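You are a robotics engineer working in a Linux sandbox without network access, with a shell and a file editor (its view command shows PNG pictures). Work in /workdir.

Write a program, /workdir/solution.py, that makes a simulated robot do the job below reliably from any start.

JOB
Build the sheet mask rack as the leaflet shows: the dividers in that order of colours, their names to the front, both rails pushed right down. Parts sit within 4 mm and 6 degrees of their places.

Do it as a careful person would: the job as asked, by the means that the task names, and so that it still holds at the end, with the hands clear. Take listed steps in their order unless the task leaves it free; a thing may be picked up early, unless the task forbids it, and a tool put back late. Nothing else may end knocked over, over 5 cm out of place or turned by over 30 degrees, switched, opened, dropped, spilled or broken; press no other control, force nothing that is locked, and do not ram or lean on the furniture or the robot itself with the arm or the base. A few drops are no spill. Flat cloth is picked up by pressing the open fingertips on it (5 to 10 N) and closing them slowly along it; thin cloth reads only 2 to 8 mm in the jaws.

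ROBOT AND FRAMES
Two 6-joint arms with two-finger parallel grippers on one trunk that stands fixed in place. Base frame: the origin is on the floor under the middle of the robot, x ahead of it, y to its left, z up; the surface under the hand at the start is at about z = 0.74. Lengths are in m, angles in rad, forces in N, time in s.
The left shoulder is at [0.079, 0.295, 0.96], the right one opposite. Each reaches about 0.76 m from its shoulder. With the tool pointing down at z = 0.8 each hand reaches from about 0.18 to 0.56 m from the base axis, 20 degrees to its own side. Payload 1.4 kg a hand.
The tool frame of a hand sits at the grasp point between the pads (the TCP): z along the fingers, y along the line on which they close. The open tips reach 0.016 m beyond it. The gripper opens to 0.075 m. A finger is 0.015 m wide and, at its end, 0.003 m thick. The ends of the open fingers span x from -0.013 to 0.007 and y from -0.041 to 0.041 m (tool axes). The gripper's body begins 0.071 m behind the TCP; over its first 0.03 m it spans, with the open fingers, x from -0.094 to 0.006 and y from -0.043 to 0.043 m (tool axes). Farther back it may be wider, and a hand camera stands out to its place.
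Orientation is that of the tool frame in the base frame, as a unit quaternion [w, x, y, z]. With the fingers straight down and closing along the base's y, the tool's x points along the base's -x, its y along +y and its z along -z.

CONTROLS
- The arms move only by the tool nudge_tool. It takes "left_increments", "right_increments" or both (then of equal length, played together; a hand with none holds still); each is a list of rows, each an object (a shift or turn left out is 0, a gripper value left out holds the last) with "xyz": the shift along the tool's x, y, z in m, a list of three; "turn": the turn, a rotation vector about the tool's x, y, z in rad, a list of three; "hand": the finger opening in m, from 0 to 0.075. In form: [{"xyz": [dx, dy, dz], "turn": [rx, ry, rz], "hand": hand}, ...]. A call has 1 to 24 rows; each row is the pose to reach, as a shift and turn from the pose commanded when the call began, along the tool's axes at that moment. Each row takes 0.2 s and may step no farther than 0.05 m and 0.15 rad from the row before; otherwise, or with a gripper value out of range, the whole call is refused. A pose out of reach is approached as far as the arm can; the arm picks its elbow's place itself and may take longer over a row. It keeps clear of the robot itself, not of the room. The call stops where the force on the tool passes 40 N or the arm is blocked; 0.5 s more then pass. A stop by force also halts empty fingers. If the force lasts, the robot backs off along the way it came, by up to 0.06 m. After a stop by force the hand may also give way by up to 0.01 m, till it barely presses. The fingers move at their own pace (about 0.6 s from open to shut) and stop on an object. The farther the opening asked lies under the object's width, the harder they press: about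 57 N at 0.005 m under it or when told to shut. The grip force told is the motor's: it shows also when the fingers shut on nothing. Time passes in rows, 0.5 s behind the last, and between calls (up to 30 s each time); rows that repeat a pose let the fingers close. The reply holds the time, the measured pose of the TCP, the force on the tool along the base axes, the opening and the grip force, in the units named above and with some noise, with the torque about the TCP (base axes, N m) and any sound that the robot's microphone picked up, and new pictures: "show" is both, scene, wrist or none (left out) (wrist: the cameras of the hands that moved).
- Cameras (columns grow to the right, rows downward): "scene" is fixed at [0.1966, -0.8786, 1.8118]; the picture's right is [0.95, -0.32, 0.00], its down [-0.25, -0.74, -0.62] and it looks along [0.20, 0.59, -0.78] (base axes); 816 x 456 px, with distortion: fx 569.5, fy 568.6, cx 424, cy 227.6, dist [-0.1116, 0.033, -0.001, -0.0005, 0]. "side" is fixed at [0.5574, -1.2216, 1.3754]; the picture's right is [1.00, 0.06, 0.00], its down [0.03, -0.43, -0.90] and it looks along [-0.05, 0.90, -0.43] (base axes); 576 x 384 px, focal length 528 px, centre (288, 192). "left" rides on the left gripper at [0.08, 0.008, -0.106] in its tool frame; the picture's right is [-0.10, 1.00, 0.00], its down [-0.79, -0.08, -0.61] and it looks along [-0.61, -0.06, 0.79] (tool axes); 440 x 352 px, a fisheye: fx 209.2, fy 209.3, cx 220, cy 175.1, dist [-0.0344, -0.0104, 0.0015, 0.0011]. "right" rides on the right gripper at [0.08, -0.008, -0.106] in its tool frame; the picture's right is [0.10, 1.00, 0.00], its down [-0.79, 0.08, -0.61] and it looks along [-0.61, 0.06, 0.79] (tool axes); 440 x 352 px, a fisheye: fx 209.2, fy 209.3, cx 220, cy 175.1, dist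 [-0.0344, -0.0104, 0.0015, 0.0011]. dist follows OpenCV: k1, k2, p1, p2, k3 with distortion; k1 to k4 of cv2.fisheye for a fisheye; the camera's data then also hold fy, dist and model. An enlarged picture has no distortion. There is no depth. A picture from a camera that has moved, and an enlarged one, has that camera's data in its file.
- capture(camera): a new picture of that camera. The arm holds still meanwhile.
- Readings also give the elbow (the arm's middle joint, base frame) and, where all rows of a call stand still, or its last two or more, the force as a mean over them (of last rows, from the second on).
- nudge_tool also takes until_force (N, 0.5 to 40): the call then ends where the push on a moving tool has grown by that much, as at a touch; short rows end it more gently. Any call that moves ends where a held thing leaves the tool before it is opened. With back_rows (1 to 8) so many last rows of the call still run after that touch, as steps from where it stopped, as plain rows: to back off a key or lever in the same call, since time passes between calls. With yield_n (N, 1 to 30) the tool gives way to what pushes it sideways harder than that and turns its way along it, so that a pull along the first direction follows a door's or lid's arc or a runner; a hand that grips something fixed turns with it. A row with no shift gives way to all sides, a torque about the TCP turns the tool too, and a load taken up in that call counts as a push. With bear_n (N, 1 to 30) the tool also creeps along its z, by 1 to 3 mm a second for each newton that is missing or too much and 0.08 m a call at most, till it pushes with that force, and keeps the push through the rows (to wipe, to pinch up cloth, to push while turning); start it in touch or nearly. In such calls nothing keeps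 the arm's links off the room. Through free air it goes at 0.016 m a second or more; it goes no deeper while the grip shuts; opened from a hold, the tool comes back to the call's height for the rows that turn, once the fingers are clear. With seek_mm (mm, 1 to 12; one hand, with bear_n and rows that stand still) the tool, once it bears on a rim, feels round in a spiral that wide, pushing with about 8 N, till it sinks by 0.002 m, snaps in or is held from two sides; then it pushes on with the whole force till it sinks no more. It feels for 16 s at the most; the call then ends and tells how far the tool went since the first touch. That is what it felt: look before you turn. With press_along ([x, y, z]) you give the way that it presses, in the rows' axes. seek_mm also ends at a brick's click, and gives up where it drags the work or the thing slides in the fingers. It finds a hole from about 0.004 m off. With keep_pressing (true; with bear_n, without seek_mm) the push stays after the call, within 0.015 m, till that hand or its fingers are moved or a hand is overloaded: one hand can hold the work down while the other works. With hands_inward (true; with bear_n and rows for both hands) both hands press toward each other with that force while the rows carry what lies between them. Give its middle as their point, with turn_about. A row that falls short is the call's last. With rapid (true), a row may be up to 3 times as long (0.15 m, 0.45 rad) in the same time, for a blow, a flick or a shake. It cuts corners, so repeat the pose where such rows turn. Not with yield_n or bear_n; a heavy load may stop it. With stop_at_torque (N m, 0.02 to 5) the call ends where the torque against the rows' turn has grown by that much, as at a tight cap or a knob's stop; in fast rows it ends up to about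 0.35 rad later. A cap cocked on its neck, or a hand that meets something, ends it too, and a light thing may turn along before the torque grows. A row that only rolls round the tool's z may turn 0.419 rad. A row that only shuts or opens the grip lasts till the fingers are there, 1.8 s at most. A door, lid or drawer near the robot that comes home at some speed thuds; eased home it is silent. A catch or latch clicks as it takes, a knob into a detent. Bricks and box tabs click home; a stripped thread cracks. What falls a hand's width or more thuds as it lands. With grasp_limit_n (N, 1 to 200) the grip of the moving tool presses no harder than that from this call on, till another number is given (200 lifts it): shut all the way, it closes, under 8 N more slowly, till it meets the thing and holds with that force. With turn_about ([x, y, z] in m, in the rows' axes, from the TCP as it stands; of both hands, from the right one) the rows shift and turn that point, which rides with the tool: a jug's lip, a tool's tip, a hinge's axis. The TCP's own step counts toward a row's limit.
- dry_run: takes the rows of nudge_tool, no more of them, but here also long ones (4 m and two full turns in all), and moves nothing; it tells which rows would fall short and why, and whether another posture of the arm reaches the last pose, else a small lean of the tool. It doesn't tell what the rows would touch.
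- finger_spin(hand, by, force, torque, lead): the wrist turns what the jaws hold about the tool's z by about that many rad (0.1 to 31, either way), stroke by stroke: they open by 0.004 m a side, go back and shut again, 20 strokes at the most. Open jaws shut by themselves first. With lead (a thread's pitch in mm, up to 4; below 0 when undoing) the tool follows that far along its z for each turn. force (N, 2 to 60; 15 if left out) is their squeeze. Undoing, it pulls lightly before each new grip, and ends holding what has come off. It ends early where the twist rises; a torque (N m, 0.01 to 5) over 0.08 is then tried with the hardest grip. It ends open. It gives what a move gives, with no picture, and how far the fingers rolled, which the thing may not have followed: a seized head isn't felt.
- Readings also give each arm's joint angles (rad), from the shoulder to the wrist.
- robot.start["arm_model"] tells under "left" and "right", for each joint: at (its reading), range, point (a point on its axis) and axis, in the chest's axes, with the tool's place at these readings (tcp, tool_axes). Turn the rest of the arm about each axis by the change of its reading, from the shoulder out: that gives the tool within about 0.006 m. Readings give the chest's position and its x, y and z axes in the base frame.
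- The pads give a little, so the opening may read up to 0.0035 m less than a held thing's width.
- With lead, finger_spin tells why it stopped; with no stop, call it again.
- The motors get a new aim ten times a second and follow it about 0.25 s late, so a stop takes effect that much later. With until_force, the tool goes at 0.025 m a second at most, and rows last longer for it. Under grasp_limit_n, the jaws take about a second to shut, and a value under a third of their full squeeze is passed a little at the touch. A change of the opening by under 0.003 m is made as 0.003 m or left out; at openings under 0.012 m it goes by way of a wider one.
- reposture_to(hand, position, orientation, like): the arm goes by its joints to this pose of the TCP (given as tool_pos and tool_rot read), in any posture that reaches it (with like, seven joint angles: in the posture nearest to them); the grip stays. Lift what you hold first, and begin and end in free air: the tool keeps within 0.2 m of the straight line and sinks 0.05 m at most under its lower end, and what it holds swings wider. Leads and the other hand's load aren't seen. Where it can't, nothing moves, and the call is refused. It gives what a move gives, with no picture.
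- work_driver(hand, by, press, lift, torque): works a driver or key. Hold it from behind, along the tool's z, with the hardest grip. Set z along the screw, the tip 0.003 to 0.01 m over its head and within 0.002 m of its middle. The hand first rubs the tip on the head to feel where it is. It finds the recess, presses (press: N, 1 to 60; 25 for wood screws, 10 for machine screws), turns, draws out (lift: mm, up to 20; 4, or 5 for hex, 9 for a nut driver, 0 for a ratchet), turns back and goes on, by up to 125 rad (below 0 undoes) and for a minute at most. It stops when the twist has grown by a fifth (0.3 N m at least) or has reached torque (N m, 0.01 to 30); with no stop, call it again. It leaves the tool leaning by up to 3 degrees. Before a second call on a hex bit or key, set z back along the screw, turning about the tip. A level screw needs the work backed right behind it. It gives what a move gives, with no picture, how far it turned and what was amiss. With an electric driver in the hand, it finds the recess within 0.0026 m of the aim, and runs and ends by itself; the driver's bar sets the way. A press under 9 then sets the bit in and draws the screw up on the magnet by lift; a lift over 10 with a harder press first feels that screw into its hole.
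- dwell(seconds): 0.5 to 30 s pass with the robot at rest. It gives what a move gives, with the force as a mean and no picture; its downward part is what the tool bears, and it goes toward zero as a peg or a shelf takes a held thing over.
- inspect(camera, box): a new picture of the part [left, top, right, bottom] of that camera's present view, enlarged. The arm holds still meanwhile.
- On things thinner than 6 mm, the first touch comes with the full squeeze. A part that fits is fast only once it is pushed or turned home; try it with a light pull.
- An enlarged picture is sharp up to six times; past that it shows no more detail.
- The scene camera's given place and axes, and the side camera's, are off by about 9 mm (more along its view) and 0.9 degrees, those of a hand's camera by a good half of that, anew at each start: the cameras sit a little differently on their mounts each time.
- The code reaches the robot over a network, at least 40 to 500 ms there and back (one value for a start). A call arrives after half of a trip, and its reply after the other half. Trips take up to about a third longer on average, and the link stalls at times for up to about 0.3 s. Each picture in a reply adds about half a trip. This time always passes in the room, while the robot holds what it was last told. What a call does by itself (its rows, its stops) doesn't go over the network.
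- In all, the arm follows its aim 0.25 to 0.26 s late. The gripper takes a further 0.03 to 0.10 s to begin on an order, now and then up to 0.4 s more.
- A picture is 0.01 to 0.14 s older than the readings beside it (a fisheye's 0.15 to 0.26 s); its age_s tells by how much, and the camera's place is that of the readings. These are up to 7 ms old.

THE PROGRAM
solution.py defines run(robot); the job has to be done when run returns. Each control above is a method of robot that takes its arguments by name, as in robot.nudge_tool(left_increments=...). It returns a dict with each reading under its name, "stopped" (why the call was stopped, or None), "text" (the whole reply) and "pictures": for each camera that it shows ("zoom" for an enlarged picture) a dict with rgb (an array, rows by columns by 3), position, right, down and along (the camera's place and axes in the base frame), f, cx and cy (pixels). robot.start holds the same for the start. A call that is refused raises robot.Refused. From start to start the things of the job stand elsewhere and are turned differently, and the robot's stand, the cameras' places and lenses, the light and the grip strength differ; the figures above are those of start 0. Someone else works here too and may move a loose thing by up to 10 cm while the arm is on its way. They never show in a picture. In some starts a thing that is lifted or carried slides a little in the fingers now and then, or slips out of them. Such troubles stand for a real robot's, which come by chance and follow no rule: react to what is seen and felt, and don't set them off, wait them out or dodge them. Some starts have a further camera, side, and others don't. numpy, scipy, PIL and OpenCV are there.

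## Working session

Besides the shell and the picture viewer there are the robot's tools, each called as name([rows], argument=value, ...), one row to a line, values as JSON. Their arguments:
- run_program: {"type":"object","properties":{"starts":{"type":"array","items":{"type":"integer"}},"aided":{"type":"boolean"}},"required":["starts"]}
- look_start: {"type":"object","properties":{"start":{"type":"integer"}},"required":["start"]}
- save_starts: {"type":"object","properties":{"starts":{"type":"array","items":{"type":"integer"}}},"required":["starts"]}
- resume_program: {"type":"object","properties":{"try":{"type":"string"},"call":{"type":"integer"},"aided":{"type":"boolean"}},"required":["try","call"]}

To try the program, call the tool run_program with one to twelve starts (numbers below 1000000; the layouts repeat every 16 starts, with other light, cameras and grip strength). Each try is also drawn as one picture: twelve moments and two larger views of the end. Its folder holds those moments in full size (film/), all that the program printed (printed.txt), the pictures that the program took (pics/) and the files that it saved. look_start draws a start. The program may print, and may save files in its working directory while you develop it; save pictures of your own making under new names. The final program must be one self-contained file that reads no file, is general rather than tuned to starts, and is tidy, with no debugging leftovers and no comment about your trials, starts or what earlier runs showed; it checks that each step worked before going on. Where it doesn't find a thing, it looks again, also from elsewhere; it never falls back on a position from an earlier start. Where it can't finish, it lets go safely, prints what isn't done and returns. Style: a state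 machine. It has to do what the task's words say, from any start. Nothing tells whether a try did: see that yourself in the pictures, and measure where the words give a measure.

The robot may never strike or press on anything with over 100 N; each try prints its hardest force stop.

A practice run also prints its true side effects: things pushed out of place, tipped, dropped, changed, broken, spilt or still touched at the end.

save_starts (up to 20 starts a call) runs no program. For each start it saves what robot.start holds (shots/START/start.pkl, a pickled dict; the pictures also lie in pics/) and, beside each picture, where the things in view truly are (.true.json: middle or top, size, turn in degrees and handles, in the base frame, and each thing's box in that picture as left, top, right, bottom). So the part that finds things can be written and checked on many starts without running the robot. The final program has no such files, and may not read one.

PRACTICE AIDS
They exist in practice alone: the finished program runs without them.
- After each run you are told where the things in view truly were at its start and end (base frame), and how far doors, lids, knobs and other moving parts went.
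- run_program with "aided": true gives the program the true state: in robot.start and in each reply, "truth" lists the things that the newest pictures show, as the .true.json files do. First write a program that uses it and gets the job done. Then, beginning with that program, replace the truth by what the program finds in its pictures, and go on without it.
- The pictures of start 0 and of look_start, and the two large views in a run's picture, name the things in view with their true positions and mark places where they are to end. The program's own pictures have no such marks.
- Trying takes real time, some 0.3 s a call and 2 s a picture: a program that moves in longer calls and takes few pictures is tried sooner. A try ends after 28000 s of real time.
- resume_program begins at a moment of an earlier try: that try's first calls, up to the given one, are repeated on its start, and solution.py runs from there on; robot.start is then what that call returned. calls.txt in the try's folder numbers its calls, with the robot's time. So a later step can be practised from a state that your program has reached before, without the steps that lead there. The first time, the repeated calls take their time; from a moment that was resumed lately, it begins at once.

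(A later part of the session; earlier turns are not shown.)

```bash
cd /workdir; ls; wc -l src/*; cat build.sh
```

```text
__pycache__
_dev.py
_lib.py
build.sh
chk.py
dev
dry.py
dry_extra.py
drysum.sh
dv.py
exp
fin.py
forces.py
ik2.py
kin.py
mont.py
mounts.pkl
pics
pj.py
reach.py
reach2.py
regress.py
rp.py
runs
shots
solution.py
src
src_016
start0
t1.py
t10.py
t11.py
t12.py
t13.py
t14.py
t15.py
t2.py
t20.py
t3.py
t4.py
t5.py
t6.py
t7.pkl
t7.py
t8.py
t9.py
tr.py
ut.py
v
vz.py
   85 src/a_geometry.py
  270 src/b_shapes.py
  241 src/c_vision.py
  219 src/d_arm.py
  345 src/e_cell.py
  267 src/f_planner.py
  552 src/g_job.py
 1979 total
#!/bin/bash
# build.sh final | build.sh dev [stop_after] [resume_run call [state]]
cd /workdir
cat src/*.py > solution.py
if [ "$1" = dev ]; then
  cat dev/wrap.py >> solution.py
  echo "_STOP_AFTER = '$2'" >> solution.py
  if [ -n "$3" ]; then echo "_RESUME = ('/workdir/runs/$3', $4, ${5:+'$5'})" >> solution.py; else echo "_RESUME = None" >> solution.py; fi
  [ -n "$EXTRA" ] && cat $EXTRA >> solution.py
fi
python3 -m py_compile solution.py && wc -l solution.py
```

```bash
cd /workdir; cat src/a_geometry.py src/b_shapes.py
```

```text
"""Builds the sheet mask rack.

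The hand cameras keep a model of the table up to date by fitting the parts' edges to their
pictures. The right hand sets every part while the left hand watches from the side; parts from
the left tray are handed over first. Every part's frame has x to the back, y to the left, z up.
"""
import itertools
from collections import Counter
from contextlib import contextmanager, suppress
from functools import cache
from operator import itemgetter

import cv2
import numpy as np
from scipy.optimize import linear_sum_assignment
from scipy.sparse.csgraph import dijkstra
from scipy.spatial.transform import Rotation

MM = 0.001
DEG = np.pi / 180
EX, EY, EZ = np.eye(3)
TABLE = 0.74


# ---------------------------------------------------------------------------------- geometry

def frame(position=(0, 0, 0), turn=(0, 0, 0)):
    """The pose with this position and rotation vector."""
    pose = np.eye(4)
    pose[:3, :3] = Rotation.from_rotvec(turn).as_matrix()
    pose[:3, 3] = position
    return pose


def from_axes(position, *axes):
    u, _, vt = np.linalg.svd(np.column_stack(axes))
    pose = frame(position)
    pose[:3, :3] = u @ vt
    return pose


def invert(pose):
    return np.linalg.inv(pose)


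def transform(pose, points):
    """Points through one pose, or through each of a stack of poses."""
    points = np.asarray(points, float)
    origin = pose[..., :3, 3] if points.ndim == 1 else pose[..., None, :3, 3]
    return points @ np.swapaxes(pose[..., :3, :3], -1, -2) + origin


def difference(a, b):
    """Shift and turn that lead from pose a to pose b, along a's axes."""
    step = invert(a) @ b
    return np.r_[step[:3, 3], Rotation.from_matrix(step[:3, :3]).as_rotvec()]


def moved(pose, step):
    return pose @ frame(step[:3], step[3:])


def shifted(pose, shift):
    """The pose shifted along the room's axes."""
    return frame(shift) @ pose


def unit(vectors):
    return vectors / np.maximum(np.linalg.norm(vectors, axis=-1, keepdims=True), 1e-12)


def upright(pose):
    """The pose with its z axis set straight up."""
    left = unit(pose[:3, 1] * [1, 1, 0])
    return from_axes(pose[:3, 3], np.cross(left, EZ), left, EZ)


def spread(shift, turn):
    """Six standard deviations, given in millimetres and degrees."""
    return np.r_[np.broadcast_to(shift, 3) * MM, np.broadcast_to(turn, 3) * DEG]


def tool_pose(position, heading, lean):
    """Fingers down, the camera's side towards heading, the tips swung away from it by lean."""
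    return frame(position, EZ * heading) @ frame(turn=EY * lean) @ frame(turn=EX * np.pi)


# ------------------------------------------------------------------------------------ shapes

OUTLINE, DARK, SEAM = range(3)
EDGE_STEP = 4 * MM
BACK_OFF = frame(EZ * -45 * MM)


def box_distance(points, low, high):
    beyond = np.maximum(np.multiply(low, MM) - points, points - np.multiply(high, MM))
    return np.linalg.norm(np.maximum(beyond, 0), axis=-1) + np.minimum(beyond.max(-1), 0)


def rod_distance(points, a, b, radius):
    along = b - a
    share = np.clip(((points - a) * along).sum(-1) / (along * along).sum(-1), 0, 1)
    return np.linalg.norm(points - a - share[..., None] * along, axis=-1) - radius


def lattice(*axes):
    return np.array(list(itertools.product(*axes)), float)


class Shape:
    """A rigid form: edges to look for, a signed distance and points on its surface.

    Measures are given in millimetres and kept in metres.
    """

    def __init__(self, low, high):
        self.low, self.high = np.multiply(low, MM), np.multiply(high, MM)
        self.edges = np.zeros((0, 14))
        self.surface = self.face = np.zeros((0, 3))

    def add_edge(self, a, b, face, other_face, kind=OUTLINE, weight=1.0):
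        a, b = np.multiply(a, MM), np.multiply(b, MM)
        length = np.linalg.norm(b - a)
        count = max(1, round(length / EDGE_STEP))
        points = a + (np.arange(count)[:, None] + 0.5) / count * (b - a)
        rest = np.r_[(b - a) / count, face, other_face, kind, weight]
        self.edges = np.vstack([self.edges, np.c_[points, np.tile(rest, (count, 1))]])

    def add_loop(self, corners, face, kind=OUTLINE, weight=1.0, inward=False):
        """The edges round a face; the corners run anticlockwise about the face's normal."""
        corners = np.asarray(corners, float)
        for a, b in zip(corners, np.roll(corners, -1, 0)):
            side = unit(np.cross(b - a, face))
            self.add_edge(a, b, face, -side if inward else side, kind, weight)

    def backed_off(self, grips):
        """The poses from which the hand goes straight to these grips on the shape."""
        return grips @ BACK_OFF


class Board(Shape):
    """A flat part: an outline in y and z, with a thickness along x."""

    CELL, BORDER = 0.5, 30

    def __init__(self, outline, thickness):
        self.outline = outline = np.array(outline, float)
        half = thickness / 2
        super().__init__([-half, *outline.min(0)], [half, *outline.max(0)])
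        self.add_loop(np.insert(outline, 0, half, 1), EX)
        self.add_loop(np.insert(outline, 0, -half, 1)[::-1], -EX)
        sides = unit(np.cross(np.insert(np.roll(outline, -1, 0) - outline, 0, 0, 1), EX))
        for corner, before, after in zip(outline, np.roll(sides, 1, 0), sides):
            if np.cross(before, after)[0] > 0.5:
                self.add_edge([-half, *corner], [half, *corner], before, after)
        self.origin = outline.min(0) - self.BORDER
        mask = np.zeros(((np.ptp(outline, axis=0) + 2 * self.BORDER) / self.CELL).astype(int)[::-1], np.uint8)
        cv2.fillPoly(mask, [np.round((outline - self.origin) / self.CELL).astype(np.int32)], 1)
        outside, inside = (cv2.distanceTransform(m, cv2.DIST_L2, 5) for m in (1 - mask, mask))
        self.field = (outside - inside + 0.5) * self.CELL * MM
        grid = lattice([0], np.arange(-96, 97, 12) * MM, np.arange(6, 135, 12) * MM)
        rim = self.edges[self.edges[:, 6] > 0.9, :3][::2] * [0, 1, 1]
        self.face = grid[self.face_distance(grid) < -2 * MM]
        self.surface = np.vstack([rim, self.face])

    def face_distance(self, points):
        cell = (points[..., 1:] / MM - self.origin) / self.CELL
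        index = np.clip(np.round(cell), 0, np.array(self.field.shape[::-1]) - 1).astype(int)
        return self.field[index[..., 1], index[..., 0]] + np.abs(cell - index).max(-1).round() * self.CELL * MM

    def distance(self, points):
        return np.maximum(np.abs(points[..., 0]) - self.high[0], self.face_distance(points))

    def backed_off(self, grips):
        """Back along the fingers or straight up, whichever takes them off the faces sooner."""
        ways = np.stack([-grips[:, :3, 2], np.tile(EZ, (len(grips), 1))], 1)
        shifts = np.hstack([ways * step * MM for step in range(45, 131, 5)])
        outline = transform(grips, FingerShape.RIM)
        free = self.face_distance(outline[:, None] + shifts[:, :, None]).min(2) > 6 * MM
        poses = grips.copy()
        poses[:, :3, 3] += shifts[np.arange(len(grips)), free.argmax(1)]
        return poses


def plate_shape(shoulder, tab=None):
    side = [(79, 0), (79, 70), (73, 70), (73, 62), (60, 62), (60, 68), (58, 72),
            (58, shoulder - 4), (54, shoulder)]
    top = [] if tab is None else [(tab + 19, shoulder), (tab + 17, shoulder + 18),
                                  (tab - 17, shoulder + 18), (tab - 19, shoulder)]
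    return Board(side + top + [(-y, z) for y, z in side[::-1]], 4)


GROOVES = np.arange(84, -85, -28)


def rail_shape():
    notch = [(-5.3, 0), (-2.35, 4.5), (-2.35, 11), (2.35, 11), (2.35, 4.5), (5.3, 0)]
    teeth = [(y + dy, z) for y in GROOVES[::-1] for dy, z in notch]
    return Board([(-97, 4.5), (-94, 0)] + teeth + [(94, 0), (97, 4.5), (97, 23), (-97, 23)], 12)


class BaseShape(Shape):
    # Where plates stand, the height of its outline, and where a fingertip pulls and pushes it.
    SLOTS, FLOOR, TOP = GROOVES * MM, 7 * MM, 23 * MM
    HOOKS = np.array([(-84, 0, 16), (-110, 0, 12)]) * MM

    def __init__(self):
        super().__init__([-104, -90, 0], [104, 90, 23])
        corners = np.array([(104, 90), (-104, 90), (-104, -90), (104, -90)])
        self.add_loop(np.insert(corners, 2, 23, 1), EZ, weight=1.5)
        self.add_loop(np.insert(corners, 2, 0, 1)[::-1], -EZ, weight=0.5)
        for x, side in itertools.product(GROOVES, (-1, 1)):
            wall = x + side * 2.35
            self.add_edge([wall, -78, 21.5], [wall, 78, 21.5], EZ, -side * EX, DARK, 0.7)
            self.add_edge([x - 2, side * 80, 21.5], [x + 2, side * 80, 21.5], EZ, -side * EY, DARK, 2)
        self.surface = lattice(np.linspace(-104, 104, 12), np.linspace(-90, 90, 10), [23]) * MM
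        self.face = lattice(GROOVES[1:] + 14, range(-70, 71, 20), [23]) * MM

    def distance(self, points):
        return box_distance(points, [-104, -90, -50], [104, 90, 21.4])


class TrayShape(Shape):
    SLOTS, FLOOR, TOP = np.array([105, 60, 15, -30]) * MM, 4 * MM, 12 * MM
    HOOKS = np.array([(-131, 0, 7.5), (131, 0, 7.5)]) * MM

    def __init__(self):
        super().__init__([-140, -115, 0], [140, 115, 20])
        self.add_loop(self.ring(0, 12), EZ)
        self.add_loop(self.ring(3, 12), EZ, SEAM, 0.5, inward=True)
        self.add_loop(self.ring(0, 0)[::-1], -EZ, weight=0.5)
        self.surface = self.edges[self.edges[:, 12] == SEAM, :3][::3]
        self.face = lattice(range(-125, 126, 25), [-100, -85, -55, 55, 85, 100], [4]) * MM

    @staticmethod
    def ring(inset, height, radius=12):
        angles = np.radians(np.repeat([0, 90, 180, 270], 3) + np.tile([0, 45, 90], 4))
        centres = np.repeat([(1, 1), (-1, 1), (-1, -1), (1, -1)], 3, 0) * [140 - radius, 115 - radius]
        return np.insert(centres + (radius - inset) * np.c_[np.cos(angles), np.sin(angles)], 2, height, 1)

    def distance(self, points):
        dish = np.maximum(box_distance(points, [-139, -114, -50], [139, 114, 12]),
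                          -box_distance(points, [-137, -112, 4], [137, 112, 90]))
        return np.minimum(dish, box_distance(points, [-38, -45, 0], [113, 45, 20]))


class FingerShape(Shape):
    """One finger, its pad at y = 0 and its back on the given side."""

    PROFILE = np.array([(-96, -55), (-75, -51), (-57, -43), (-45, -32), (-5, 16)])
    BACK = np.array([(-53, 25.5), (-15, 8), (16, 3.3)])
    RIM = np.vstack([np.linspace([-5, 0, 16], [-57, 0, -43], 6), np.linspace([7, 0, 16], [7, 0, -40], 4)]) * MM

    def __init__(self, side):
        super().__init__([-96, min(0, 26 * side), -64], [7, max(0, 26 * side), 16])
        self.side = side
        outline = [([6, 0.8, 14.7], [6, 2.2, 14.7], -EZ, 6), ([6, 2.35, 13], [7, 6.4, -13], -EY, 1.5),
                   ([7, 6.4, -13], [8.5, 20.8, -50], -EY, 0.7), ([-9, -0.4, 13], [-48, 1.9, -30], EY, 0.5)]
        mirror = np.array([1, side, 1])
        for a, b, dark_side, weight in outline:
            self.add_edge(a * mirror, b * mirror, unit(EX - EZ), dark_side * mirror, DARK, weight)
        profile = np.vstack([self.PROFILE, [(-25, -8), (7, 16), (7, -15), (7, -53)]])
        thickness = np.interp(profile[:, 1], *self.BACK.T)
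        self.surface = np.vstack([np.insert(profile, 1, y, 1) for y in (0, side * thickness)]) * MM

    def distance(self, points):
        x, y, z = np.moveaxis(points / MM, -1, 0)
        profile = np.maximum.reduce([x - 7, -96 - x, z - 16, -64 - z,
                                     0.7 * (z - np.interp(x, *self.PROFILE.T))])
        across = np.maximum(-self.side * y, 0.92 * (self.side * y - np.interp(z, *self.BACK.T)))
        return np.maximum(profile, across) * MM


class PalmShape(Shape):
    """The gripper's body with its motors and the camera on its stalk."""

    RODS = np.array([[-44, 0, -100, -44, 0, -175], [-20, 0, -126, 80, 0, -126],
                     [89, -3, -121, 89, 3, -121]]).reshape(3, 2, 3) * MM
    RADII = np.array([33, 6, 17]) * MM

    def __init__(self):
        super().__init__([-96, -42, -208], [106, 42, -64])
        self.surface = np.vstack([lattice([-96, -44, 7], [-42, 0, 42], [-88, -64]),
                                  lattice([-72, -16], [-20, 20], [-120, -155, -190]),
                                  lattice([77, 103], [-15, 15], [-135, -108]),
                                  [(20, 0, -126), (50, 0, -126)]]) * MM

    def distance(self, points):
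        rods = [rod_distance(points, a, b, radius) for (a, b), radius in zip(self.RODS, self.RADII)]
        return np.minimum.reduce(rods + [box_distance(points, [-96, -42, -88], [7, 42, -64])])


GRIPPER = (FingerShape, PalmShape)


class Body:
    """A thing of the model, placed relative to the body that carries it."""

    def __init__(self, name, shape=None, colour=None, parent=None, local=np.eye(4)):
        self.name, self.shape, self.colour = name, shape, colour
        self.parent, self.local = parent, local

    @property
    def pose(self):
        return self.local if self.parent is None else self.parent.pose @ self.local

    @property
    def rest_pose(self):
        """The pose that counts for keeping clear of it."""
        return self.pose

    @contextmanager
    def imagined_at(self, local):
        before, self.local = self.local, local
        try:
            yield
        finally:
            self.local = before

    def attach(self, parent):
        self.local = self.pose if parent is None else invert(parent.pose) @ self.pose
        self.parent = parent

    def rides_on(self, body):
        return self is body or (self.parent is not None and self.parent.rides_on(body))

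    def blocks(self, eye, points, margin):
        """Which of the points this body hides from the eye."""
        into = invert(self.pose)
        eye = transform(into, eye)
        rays = transform(into, points) - eye
        rays[rays == 0] = 1e-9
        near, far = (self.shape.low - margin - eye) / rays, (self.shape.high + margin - eye) / rays
        enter = np.maximum(np.minimum(near, far).max(1), 0.04 / np.linalg.norm(rays, axis=1))
        leave = np.minimum(np.maximum(near, far).min(1), 1 - 2 * MM / np.linalg.norm(rays, axis=1))
        hit = enter < leave
        steps = np.linspace(enter[hit], leave[hit], 8 if isinstance(self.shape, Board) else 24)
        hit[hit] = (self.shape.distance(eye + steps[..., None] * rays[hit]) < margin).any(0)
        return hit


def places_of(*bodies):
    return {body: body.local for body in bodies}


def restore(places):
    for body, local in places.items():
        body.local = local


def keep_best(trials):
    """Restores the places of the best of these (score, places) pairs and returns its score."""
    score, places = max(trials, key=itemgetter(0))
    restore(places)
    return score
```

```bash
cd /workdir; cat src/c_vision.py src/d_arm.py
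```

```text
# ------------------------------------------------------------------------------------ vision

# The stretch of log chroma (red over green, blue over both) that each colour covers from its
# palest to its fullest, and the darkest and brightest it gets.
COLOURS = {
    "white": ((0.02, -0.05), (0.07, -0.17), 45, 255),
    "grey": ((0.03, -0.10), (0.08, -0.20), 45, 255),
    "wood": ((0.17, -0.38), (0.30, -0.75), 25, 255),
    "olive": ((0.12, -0.28), (0.28, -0.85), 0, 95),
    "honey": ((0.18, -0.65), (0.30, -1.90), 15, 255),
    "pomegranate": ((0.24, -0.14), (0.90, -0.08), 15, 255),
    "aloe": ((-0.12, -0.22), (-1.10, -0.32), 10, 255),
    "cucumber": ((-0.14, -0.10), (-1.50, 0.58), 10, 255),
    "blueberry": ((0.00, 0.05), (-0.35, 0.85), 10, 255),
}


def likeness(rgb, colour):
    """From 0 to 1: how much each pixel is of that colour."""
    if colour is None:
        return np.ones(rgb.shape[:-1])
    pale, full, darkest, brightest = COLOURS[colour]
    red, green, blue = np.moveaxis(np.log(rgb + 6), -1, 0)
    chroma = np.stack([red - green, blue - (red + green) / 2], -1)
    miss = rod_distance(chroma, np.array(pale), np.array(full), 0)
    tolerance = 0.07 + 0.12 * np.linalg.norm(chroma - COLOURS["white"][1], axis=-1)
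    light = rgb.mean(-1)
    outside = np.maximum(np.maximum(darkest - light, light - brightest), 0)
    return np.exp(-(miss / tolerance) ** 2 - (outside / 20) ** 2)


class View:
    """One picture, taken by a camera of the model."""

    def __init__(self, picture, camera):
        self.camera = camera
        self.rgb = cv2.GaussianBlur(picture["rgb"].astype(np.float32), (0, 0), 0.7)
        self.size = np.array(self.rgb.shape[1::-1])
        self.focal = np.array([picture["f"], picture.get("fy", picture["f"])])
        self.centre = np.array([picture["cx"], picture["cy"]])
        self.bend = picture.get("dist")

    def project(self, points):
        """The pixels of points in the room; what the lens cannot see lands far outside."""
        local = transform(invert(self.camera.pose), points)
        off_axis = np.maximum(np.linalg.norm(local[..., :2], axis=-1), 1e-9)
        angle = np.arctan2(off_axis, local[..., 2])
        if self.bend is None:
            radius = np.tan(np.minimum(angle, 1.5))
        else:
            radius = angle * np.polyval([*self.bend[::-1], 1], angle ** 2) + 10 * (angle > 1.03)
        return local[..., :2] * (radius / off_axis)[..., None] * self.focal + self.centre

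    def contains(self, pixels, border=2):
        return ((pixels > border) & (pixels < self.size - 1 - border)).all(-1)

    def sample(self, pixels, image=None):
        return cv2.remap(self.rgb if image is None else image, pixels.astype(np.float32), None,
                         cv2.INTER_LINEAR, borderMode=cv2.BORDER_REPLICATE)

    def hidden(self, points, bodies, owner=None):
        eye = self.camera.pose[:3, 3]
        hidden = np.zeros(len(points), bool)
        for body in bodies:
            gripper = isinstance(body.shape, GRIPPER)
            margin = -0.4 * MM if body is owner else 1.5 * MM if gripper else 0.0
            hidden[~hidden] = body.blocks(eye, points[~hidden], margin)
        return hidden


class Traces:
    """Points on the model's edges in one view, and the picture's edges that lie across them."""

    KEPT = 6

    def __init__(self, view, body, bodies):
        self.view, self.body = view, body
        pose, edges = body.pose, body.shape.edges
        points = transform(pose, edges[:, :3])
        step, face, other = (edges[:, i:i + 3] @ pose[:3, :3].T for i in (3, 6, 9))
        sight = unit(view.camera.pose[:3, 3] - points)
        facing, other_facing = (face * sight).sum(1), (other * sight).sum(1)
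        pixels = view.project(points)
        kind = edges[:, 12]
        keep = np.where(kind == OUTLINE, np.maximum(facing, other_facing) > 0, facing > 0.3)
        keep &= view.contains(pixels, 4)
        keep[keep] = ~view.hidden(points[keep], bodies, body)
        self.kind = np.where((kind == OUTLINE) & (np.minimum(facing, other_facing) > 0), SEAM, kind)[keep]
        self.points, self.pixels = points[keep], pixels[keep]
        slopes = np.stack([view.project(self.points + axis * 1e-5) - self.pixels for axis in np.eye(3)], -1) / 1e-5
        along = np.einsum("nij,nj->ni", slopes, step[keep])
        outward = np.where(kind[:, None] == DARK, other, face + other)[keep]
        self.across = unit(along[:, ::-1] * [1, -1])
        self.across *= np.sign(np.einsum("ni,nij,nj->n", self.across, slopes, outward) + 1e-9)[:, None]
        self.slope = np.einsum("ni,nij->nj", self.across, slopes)
        self.weight = edges[keep, 13] * np.minimum(np.linalg.norm(along, axis=1) / 6, 1)
        self.weight *= np.where(self.kind == SEAM, 0.4, 1)

    def leverage(self, body):
        """Pixels across the edges for each of the body's six motions."""
        sign = int(self.body.rides_on(body)) - int(self.view.camera.rides_on(body))
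        pose = body.pose
        moment = np.cross(self.points - pose[:3, 3], self.slope)
        return sign * np.hstack([self.slope @ pose[:3, :3], moment @ pose[:3, :3]])

    def search(self, reach):
        """The offsets and strengths of the best picture edges within reach of each point."""
        taps = np.arange(-reach - 4, reach + 5)
        line = self.pixels[:, None] + taps[:, None] * self.across[:, None]
        along = self.across[:, None, ::-1] * [1, -1]
        rgb = sum(self.view.sample(line + k * along) for k in (-1.5, 0, 1.5)) / 3
        change = rgb[:, 5:-3] - rgb[:, 3:-5]
        steep = np.where(self.kind[:, None] == DARK, np.maximum(-change.mean(2), 0),
                         np.sqrt((change ** 2).mean(2)))
        contrast = np.maximum(steep - 1.5, 0) / (rgb[:, 4:-4].mean(2) + 15)
        like = likeness(rgb, self.body.colour)
        inner, outer = like[:, 2:-6], like[:, 7:-1]
        strength = contrast / (contrast + 0.07) * np.select(
            [self.kind[:, None] == OUTLINE, self.kind[:, None] == SEAM],
            [(0.45 + 0.55 * inner) * (1 - 0.4 * outer), 0.45 + 0.55 * np.minimum(inner, outer)],
            contrast / (contrast + 0.1) * 1.3)
        before, here, after = steep[:, :-2], steep[:, 1:-1], steep[:, 2:]
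        peak = (here > before) & (here >= after) & self.view.contains(line[:, 5:-5])
        offsets = taps[5:-5] + 0.5 * (after - before) / np.maximum(2 * here - before - after, 1e-6) * peak
        strength = strength[:, 1:-1] * peak
        best = np.argsort(-strength * (1 - 0.3 * np.abs(offsets) / reach), axis=1)[:, :self.KEPT]
        return np.take_along_axis(offsets, best, 1), np.take_along_axis(strength, best, 1)


def agreement(offsets, strengths, shift, width):
    return strengths * np.exp(-0.5 * ((offsets - shift[:, None]) / width) ** 2)


def scatter_search(lever, weight, offsets, strengths, reach):
    """The motion (in standard deviations) that lays most edges right, by the cross-entropy method."""
    random = np.random.default_rng(0)
    bins = np.arange(-reach, reach + 1)
    gains, directions = np.linalg.eigh((lever * weight[:, None]).T @ lever / weight.sum())
    directions = directions[:, gains > 0.05]
    if not directions.size:
        return np.zeros(lever.shape[1])
    lever = (lever @ directions).astype(np.float32)
    mean, cover = np.zeros(directions.shape[1]), np.eye(directions.shape[1]) * 1.3
    for width in np.geomspace(max(reach / 7, 2), 1.5, 8):
        table = (strengths[..., None] * np.exp(-0.5 * ((offsets[..., None] - bins) / width) ** 2)).max(1)
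        table[:, [0, -1]] = 0
        table = (table * weight[:, None]).astype(np.float32)
        trials = random.multivariate_normal(mean, cover, 500)
        trials[0] = mean
        index = np.clip(trials.astype(np.float32) @ lever.T + (reach + 0.5), 0, 2 * reach).astype(np.int32)
        score = table.ravel()[index + np.arange(len(table)) * len(bins)].sum(1) / weight.sum()
        elite = trials[np.argsort(0.001 * (trials ** 2).sum(1) - score)[:40]]
        mean, cover = elite[:15].mean(0), 0.25 * cover + np.atleast_2d(np.cov(elite.T))
    return directions @ mean


def fit(views, bodies, targets, free, rough=True):
    """Moves the free bodies till the targets' edges lie on those of the pictures.

    free maps each body to the standard deviations of its six motions.
    """
    origin = {body: body.local for body in free}
    sigma = np.concatenate(list(free.values()))
    for first in (rough, False, False):
        traces = [Traces(view, target, bodies) for view in views for target in targets]
        traces = [trace for trace in traces if trace.weight.sum() > 0.1]
        if not traces:
            return
        lever = np.vstack([np.hstack([trace.leverage(body) for body in free]) for trace in traces]) * sigma
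        weight = np.concatenate([trace.weight for trace in traces])
        reach = int(np.clip(2.5 * np.percentile(np.linalg.norm(lever, axis=1), 90), 8, 48)) if first else 8
        offsets, strengths = (np.vstack(part) for part in zip(*(trace.search(reach) for trace in traces)))
        strayed = np.concatenate([difference(origin[body], body.local) for body in free]) / np.maximum(sigma, 1e-9)
        strayed[sigma == 0] = 0
        motion = scatter_search(lever, weight, offsets, strengths, reach) if first else np.zeros(len(sigma))
        for width in (3, 2.5, 2, 1.5, 1.2, 1, 1) if first else (1.5, 1.2, 1, 0.9, 0.9):
            votes = agreement(offsets, strengths, lever @ motion, width)
            total = votes.sum(1)
            aim = (votes * offsets).sum(1) / (total + 1e-9)
            trust = weight * total / (total + 0.15) / width ** 2
            motion = np.linalg.solve((lever * trust[:, None]).T @ lever + np.eye(len(sigma)),
                                     lever.T @ (trust * aim) - strayed)
        for body, step in zip(free, (motion * sigma).reshape(-1, 6)):
            body.local = moved(body.local, step)


def support(views, bodies, targets):
    """How much of the targets' edges is in sight, and the share of it that the pictures bear out."""
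    seen = matched = 0.0
    for view, target in itertools.product(views, targets):
        trace = Traces(view, target, bodies)
        if len(trace.weight):
            best = agreement(*trace.search(5), np.zeros(len(trace.weight)), 1.0).max(1)
            seen += trace.weight.sum()
            matched += trace.weight @ np.minimum(best / 0.2, 1)
    return seen, matched / (seen + 2)


def sweep(view, body, bodies, plane, extent, turns, count=3):
    """The likeliest poses of a body that can slide and turn in the x-y plane of a pose.

    The picture is laid out on that plane and matched with the body's edges and colour there.
    """
    cell = 2 * MM
    into = invert(plane) @ body.pose
    edges = body.shape.edges
    points, steps = transform(into, edges[:, :3]), edges[:, 3:6] @ into[:3, :3].T
    flat = (np.abs(points[:, 2]) < 2.5 * MM) & (np.abs(steps[:, 2]) < 1 * MM)
    points, steps = points[flat, :2], steps[flat, :2]
    inside = transform(into, body.shape.face)[:, :2]
    half = int(np.linalg.norm(points, axis=1).max() / cell) + 3
    axes = [np.arange(-int(e / cell) - half, int(e / cell) + half + 1) * cell for e in extent]
    grid = transform(plane, np.stack([*np.meshgrid(*axes), np.zeros((len(axes[1]), len(axes[0])))], -1).reshape(-1, 3))
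    pixels = view.project(grid)
    seen = view.contains(pixels)
    seen[seen] = ~view.hidden(grid[seen], [other for other in bodies if isinstance(other.shape, GRIPPER)])
    seen = cv2.erode(seen.reshape(len(axes[1]), -1).astype(np.float32), np.ones((3, 3)))
    rgb = view.sample(pixels.reshape(*seen.shape, 2))
    dx, dy = (cv2.Sobel(rgb, -1, *order) / 4 / (rgb.mean(2, keepdims=True) + 15) for order in ((1, 0), (0, 1)))
    grain = ((dx + 1j * dy) ** 2).mean(2)
    grain /= np.abs(grain) + 0.08 ** 2
    maps = np.dstack([grain.real, grain.imag, likeness(rgb, body.colour) - 0.3]) * seen[..., None]
    maps = cv2.GaussianBlur(maps.astype(np.float32), (0, 0), 1.0)
    found = []
    for turn in turns:
        spin = frame(turn=EZ * turn)[:2, :2]
        model = -((steps @ spin.T) @ [1, 1j]) ** 2
        model /= np.abs(model) * len(model)
        template = np.zeros((2 * half + 1, 2 * half + 1, 3), np.float32)
        for channel, places, values in ((0, points, model.real), (1, points, model.imag), (2, inside, 0.5 / len(inside))):
            columns, rows = (np.round(places @ spin.T / cell).astype(int) + half).T
            np.add.at(template, (rows, columns, channel), values)
        _, score, _, (column, row) = cv2.minMaxLoc(cv2.matchTemplate(maps, template, cv2.TM_CCORR))
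        found.append((score, axes[0][column + half], axes[1][row + half], turn))
    best = []
    for _, *place in sorted(found, reverse=True):
        if all((np.abs(np.subtract(place, other)) > [12 * MM, 12 * MM, 7 * DEG]).any() for other in best):
            best.append(place)
    return [plane @ frame([x, y, 0], EZ * turn) @ into for x, y, turn in best[:count]]


# -------------------------------------------------------------------------------------- arms

class Setback(Exception):
    """A step did not work out; the part at hand is begun anew."""


class Kinematics:
    """Closed-form kinematics of one arm, for stacks of poses and of joint angles."""

    def __init__(self, start, side):
        model, used = start["arm_model"][side], [0, 1, 3, 4, 5, 6]
        chest = from_axes(start["chest position"], *start["chest axes"])
        self.zero, self.limits = np.array(model["at"])[used], np.array(model["range"])[used]
        self.points = transform(chest, np.array(model["point"])[used])
        self.axes = unit(np.array(model["axis"])[used] @ chest[:3, :3].T)
        self.tool = chest @ from_axes(model["tcp"], *model["tool_axes"])
        (tool,), (points,), (axes,) = self.forward(np.array([[0, 0, np.pi / 2, 0, np.pi / 2, 0]]))
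        upper, fore = points[2] - points[1], points[3] - points[2]
        wrist = np.r_[points[4, :2], points[5, 2]]
        self.column = points[0, :2]
        self.shoulder = np.array([points[1, 0] - points[0, 0], points[1, 2]])
        self.lengths = np.hypot(*upper[::2]), np.hypot(*fore[::2]), wrist[0] - points[3, 0]
        self.slopes = np.arctan2(upper[2], upper[0]), np.arctan2(fore[2], fore[0])
        self.signs = np.sign([axes[0, 2], axes[4, 2], axes[5, 0]])
        self.wrist = transform(invert(tool), wrist)

    def forward(self, joints):
        """The tool's poses, and a point on each joint's axis with that axis."""
        pose, points, axes = np.tile(np.eye(4), (len(joints), 1, 1)), [], []
        for angles, point, axis in zip((joints - self.zero).T, self.points, self.axes):
            points.append(transform(pose, point))
            axes.append(pose[:, :3, :3] @ axis)
            joint = np.tile(np.eye(4), (len(joints), 1, 1))
            joint[:, :3, :3] = Rotation.from_rotvec(angles[:, None] * axis).as_matrix()
            joint[:, :3, 3] = point - joint[:, :3, :3] @ point
            pose = pose @ joint
        return pose @ self.tool, np.stack(points, 1), np.stack(axes, 1)

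    def inverse(self, poses):
        """Joint angles, and the reach that is left (below zero where a pose is out of reach)."""
        upper, fore, link = self.lengths
        wrist = transform(poses, self.wrist)
        dx, dy = (wrist[:, :2] - self.column).T
        swing = np.arctan2(dy, dx)
        cos, sin = np.cos(swing), np.sin(swing)
        x, z = poses[:, :3, 0], poses[:, :3, 2]
        pitch = np.arctan2(z[:, 2], z[:, 0] * cos + z[:, 1] * sin)
        pitch -= 2 * np.pi * (pitch > np.pi / 2)
        out = np.hypot(dx, dy) - link * np.cos(pitch) - self.shoulder[0]
        up = wrist[:, 2] - link * np.sin(pitch) - self.shoulder[1]
        span = np.hypot(out, up)
        bend = np.arccos(np.clip((span ** 2 - upper ** 2 - fore ** 2) / (2 * upper * fore), -1, 1))
        lift = self.slopes[0] - np.arctan2(up, out) - np.arctan2(fore * np.sin(bend), upper + fore * np.cos(bend))
        elbow = bend - self.slopes[0] + self.slopes[1]
        sway = np.arcsin(np.clip(z[:, 1] * cos - z[:, 0] * sin, -1, 1))
        level = np.c_[np.sin(pitch) * cos, np.sin(pitch) * sin, -np.cos(pitch)]
        roll = np.arctan2((np.cross(level, x) * z).sum(1), (level * x).sum(1))
        joints = np.c_[self.signs[0] * swing, lift, np.pi / 2 + elbow, -pitch - lift - elbow,
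                       np.pi / 2 + self.signs[1] * sway, self.signs[2] * roll]
        room = np.minimum(joints - self.limits[:, 0], self.limits[:, 1] - joints).min(1)
        return joints, np.minimum(upper + fore - span, 0.25 * (room - 0.03))


class Arm:
    """One arm with its hand in the model. Poses are true ones: the readings' error is learnt."""

    # Offsets of the joints, their sag, and the model's place against the robot's frame.
    ERROR_SIZES = np.r_[np.array([1.5, 2, 2, 2, 2, 2, 0, 2, 2, 8, 4, 0]) * DEG, spread([10, 10, 4], [0.4, 0.4, 2.5])]
    LOOK_NOISE = spread(2, 0.5)

    def __init__(self, robot, side):
        self.robot, self.side = robot, side
        self.sign = 1 if side == "left" else -1
        self.kinematics = Kinematics(robot.start, side)
        self.hand = Body(side + " hand", PalmShape())
        self.fingers = [Body(side + " finger", FingerShape(s), parent=self.hand) for s in (-1, 1)]
        self.load, self.calibrated, self.fell_short = None, False, False
        self.lessons, self.last_look = [], None
        self.weights, self.cover = np.zeros(len(self.ERROR_SIZES)), np.eye(len(self.ERROR_SIZES))
        self.take_readings(robot.start)
        self.lens = robot.start["pictures"][side]
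        mount = from_axes(*(self.lens[key] for key in ("position", "right", "down", "along")))
        self.camera = Body(side + " camera", parent=self.hand, local=invert(self.read) @ mount)

    @property
    def pose(self):
        return self.hand.local

    def take_readings(self, reply):
        w, *xyz = reply[self.side + "_tool_rot"]
        self.read = frame(reply[self.side + "_tool_pos"], Rotation.from_quat([*xyz, w]).as_rotvec())
        self.width, self.force = reply[self.side + "_grip_width"], np.array(reply[self.side + "_force"])
        self.hand.local = self.offset(self.read[None], self.error(self.read[None]))[0]
        for finger in self.fingers:
            finger.local = frame(EY * finger.shape.side * self.width / 2)

    @staticmethod
    def offset(poses, errors):
        result = poses.copy()
        result[:, :3, 3] += errors[:, :3]
        result[:, :3, :3] = Rotation.from_rotvec(errors[:, 3:]).as_matrix() @ poses[:, :3, :3]
        return result

    def error_terms(self, poses):
        _, points, axes = self.kinematics.forward(self.kinematics.inverse(poses)[0])
        tip, mass = poses[:, None, :3, 3], transform(poses, [-0.044, 0, -0.12])[:, None]
        joints = np.concatenate([np.cross(axes, tip - points), axes], 2)
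        sag = joints * (np.cross(mass - points, -EZ) * axes).sum(2)[..., None]
        place = np.tile(np.eye(6), (len(poses), 1, 1))
        place[:, 3:, :3] = np.cross(np.eye(3), tip - [0.45, -0.1, TABLE])
        return np.swapaxes(np.concatenate([joints, sag, place], 1), 1, 2) * self.ERROR_SIZES

    def nearness(self, poses):
        """From 1 at the pose of the last look to 0 far from it."""
        if self.last_look is None:
            return np.zeros(len(poses))
        gap = poses[:, :3] - self.last_look[0][:3]
        return np.exp(-(gap[:, :, 3] ** 2).sum(1) / 0.15 ** 2 - (gap[:, :, :3] ** 2).sum((1, 2)) / 0.7 ** 2)

    def error(self, poses):
        rest = 0 if self.last_look is None else self.nearness(poses)[:, None] * self.last_look[1]
        return self.error_terms(poses) @ self.weights + rest

    def doubt(self):
        return self.doubt_at(self.read)

    def doubt_at(self, pose):
        """How far the hand may be from where the model has it."""
        terms = self.error_terms(pose[None])[0]
        variance = np.diag(terms @ self.cover @ terms.T) + 2 * self.LOOK_NOISE ** 2
        size = np.sqrt(variance.reshape(2, 3).mean(1)).repeat(3)
        return np.maximum(size * np.sqrt(1 - self.nearness(pose[None])[0]), spread(1.5, 0.4))

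    def learn(self):
        """Takes the hand's pose in the model, as a look has just found it, for the true one."""
        error = np.r_[self.pose[:3, 3] - self.read[:3, 3],
                      Rotation.from_matrix(self.pose[:3, :3] @ self.read[:3, :3].T).as_rotvec()]
        terms = self.error_terms(self.read[None])[0]
        if self.nearness(self.read[None])[0] > 0.9:
            self.lessons.pop()
        self.lessons.append(np.c_[terms, error] / self.LOOK_NOISE[:, None])
        table = np.vstack(self.lessons[-25:])
        self.cover = np.linalg.inv(table[:, :-1].T @ table[:, :-1] + np.eye(len(self.weights)))
        self.weights = self.cover @ table[:, :-1].T @ table[:, -1]
        self.last_look = self.read, error - terms @ self.weights

    def as_read(self, poses):
        """What the readings will say when the hand truly is at these poses."""
        read = poses = np.array(poses)
        for _ in range(3):
            read = self.offset(poses, -self.error(read))
        return read

    def solve(self, poses):
        return self.kinematics.inverse(self.as_read(poses))

    def poses_at(self, joints):
        read = self.kinematics.forward(joints)[0]
        return self.offset(read, self.error(read))

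    def rods(self, poses):
        """Ends and radii of the elbow, the forearm and the wrist's motors."""
        _, points, axes = self.kinematics.forward(self.kinematics.inverse(poses)[0])
        wrist = transform(poses, self.kinematics.wrist)
        return [(points[:, 2], 0.6 * points[:, 2] + 0.4 * points[:, 1], 0.07), (points[:, 2], points[:, 3], 0.038),
                (points[:, 3] - 0.015 * axes[:, 3], points[:, 3] + 0.015 * axes[:, 3], 0.038),
                (wrist - 0.012 * axes[:, 4], wrist + 0.064 * axes[:, 4], 0.036)]

    def run(self, rows, **options):
        reply = self.robot.nudge_tool(**{self.side + "_increments": rows}, **options)
        self.take_readings(reply)
        self.fell_short = any("out of reach" in key for key in reply)
        return reply

    def move(self, *poses, pace=25 * MM, rest=1, **options):
        """Goes through the poses in straight lines. Returns why it was stopped, if it was."""
        path = [self.read]
        for goal in self.as_read(poses):
            origin = path[-1]
            step = difference(origin, goal)
            count = max(1, int(np.ceil(max(np.linalg.norm(step[:3]) / pace, np.linalg.norm(step[3:]) / 0.11) - 0.05)))
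            path += [moved(origin, step * (k + 1) / count) for k in range(count)]
        path = path[1:] + path[-1:] * rest
        for first in range(0, len(path), 20):
            steps = [difference(self.read, pose) for pose in path[first:first + 20]]
            if np.linalg.norm(steps[0][:3]) > 0.048 or np.linalg.norm(steps[0][3:]) > 0.145:
                return "fell behind"
            reply = self.run([{"xyz": step[:3].tolist(), "turn": step[3:].tolist()} for step in steps], **options)
            if reply["stopped"]:
                return reply["stopped"]
        return None

    def home_in(self, goal, tolerance):
        """Moves to the goal, and again as long as the joints' friction leaves the hand short of it."""
        for _ in range(2):
            stopped = self.move(goal, pace=12 * MM, rest=4)
            if stopped or (np.abs(difference(goal, self.pose)) < tolerance).all():
                return stopped
        return None

    def grip(self, opening):
        if abs(opening - self.width) > 1.5 * MM:
            self.run([{"hand": float(opening)}] * 3)

    def take(self, part):
        """Shuts the fingers on the part, which lines up with the pads."""
        self.grip(0)
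        if not self.feels(part):
            return False
        local = invert(self.pose) @ part.pose
        normal, left = EY * np.sign(local[1, 0]), unit(local[:3, 1] * [1, 0, 1])
        part.parent, self.load = self.hand, part
        part.local = from_axes(local[:3, 3] * [1, 0, 1], normal, left, np.cross(normal, left))
        return True

    def feels(self, part):
        return -2.6 * MM < self.width - 2 * part.shape.high[0] < 1.5 * MM
```

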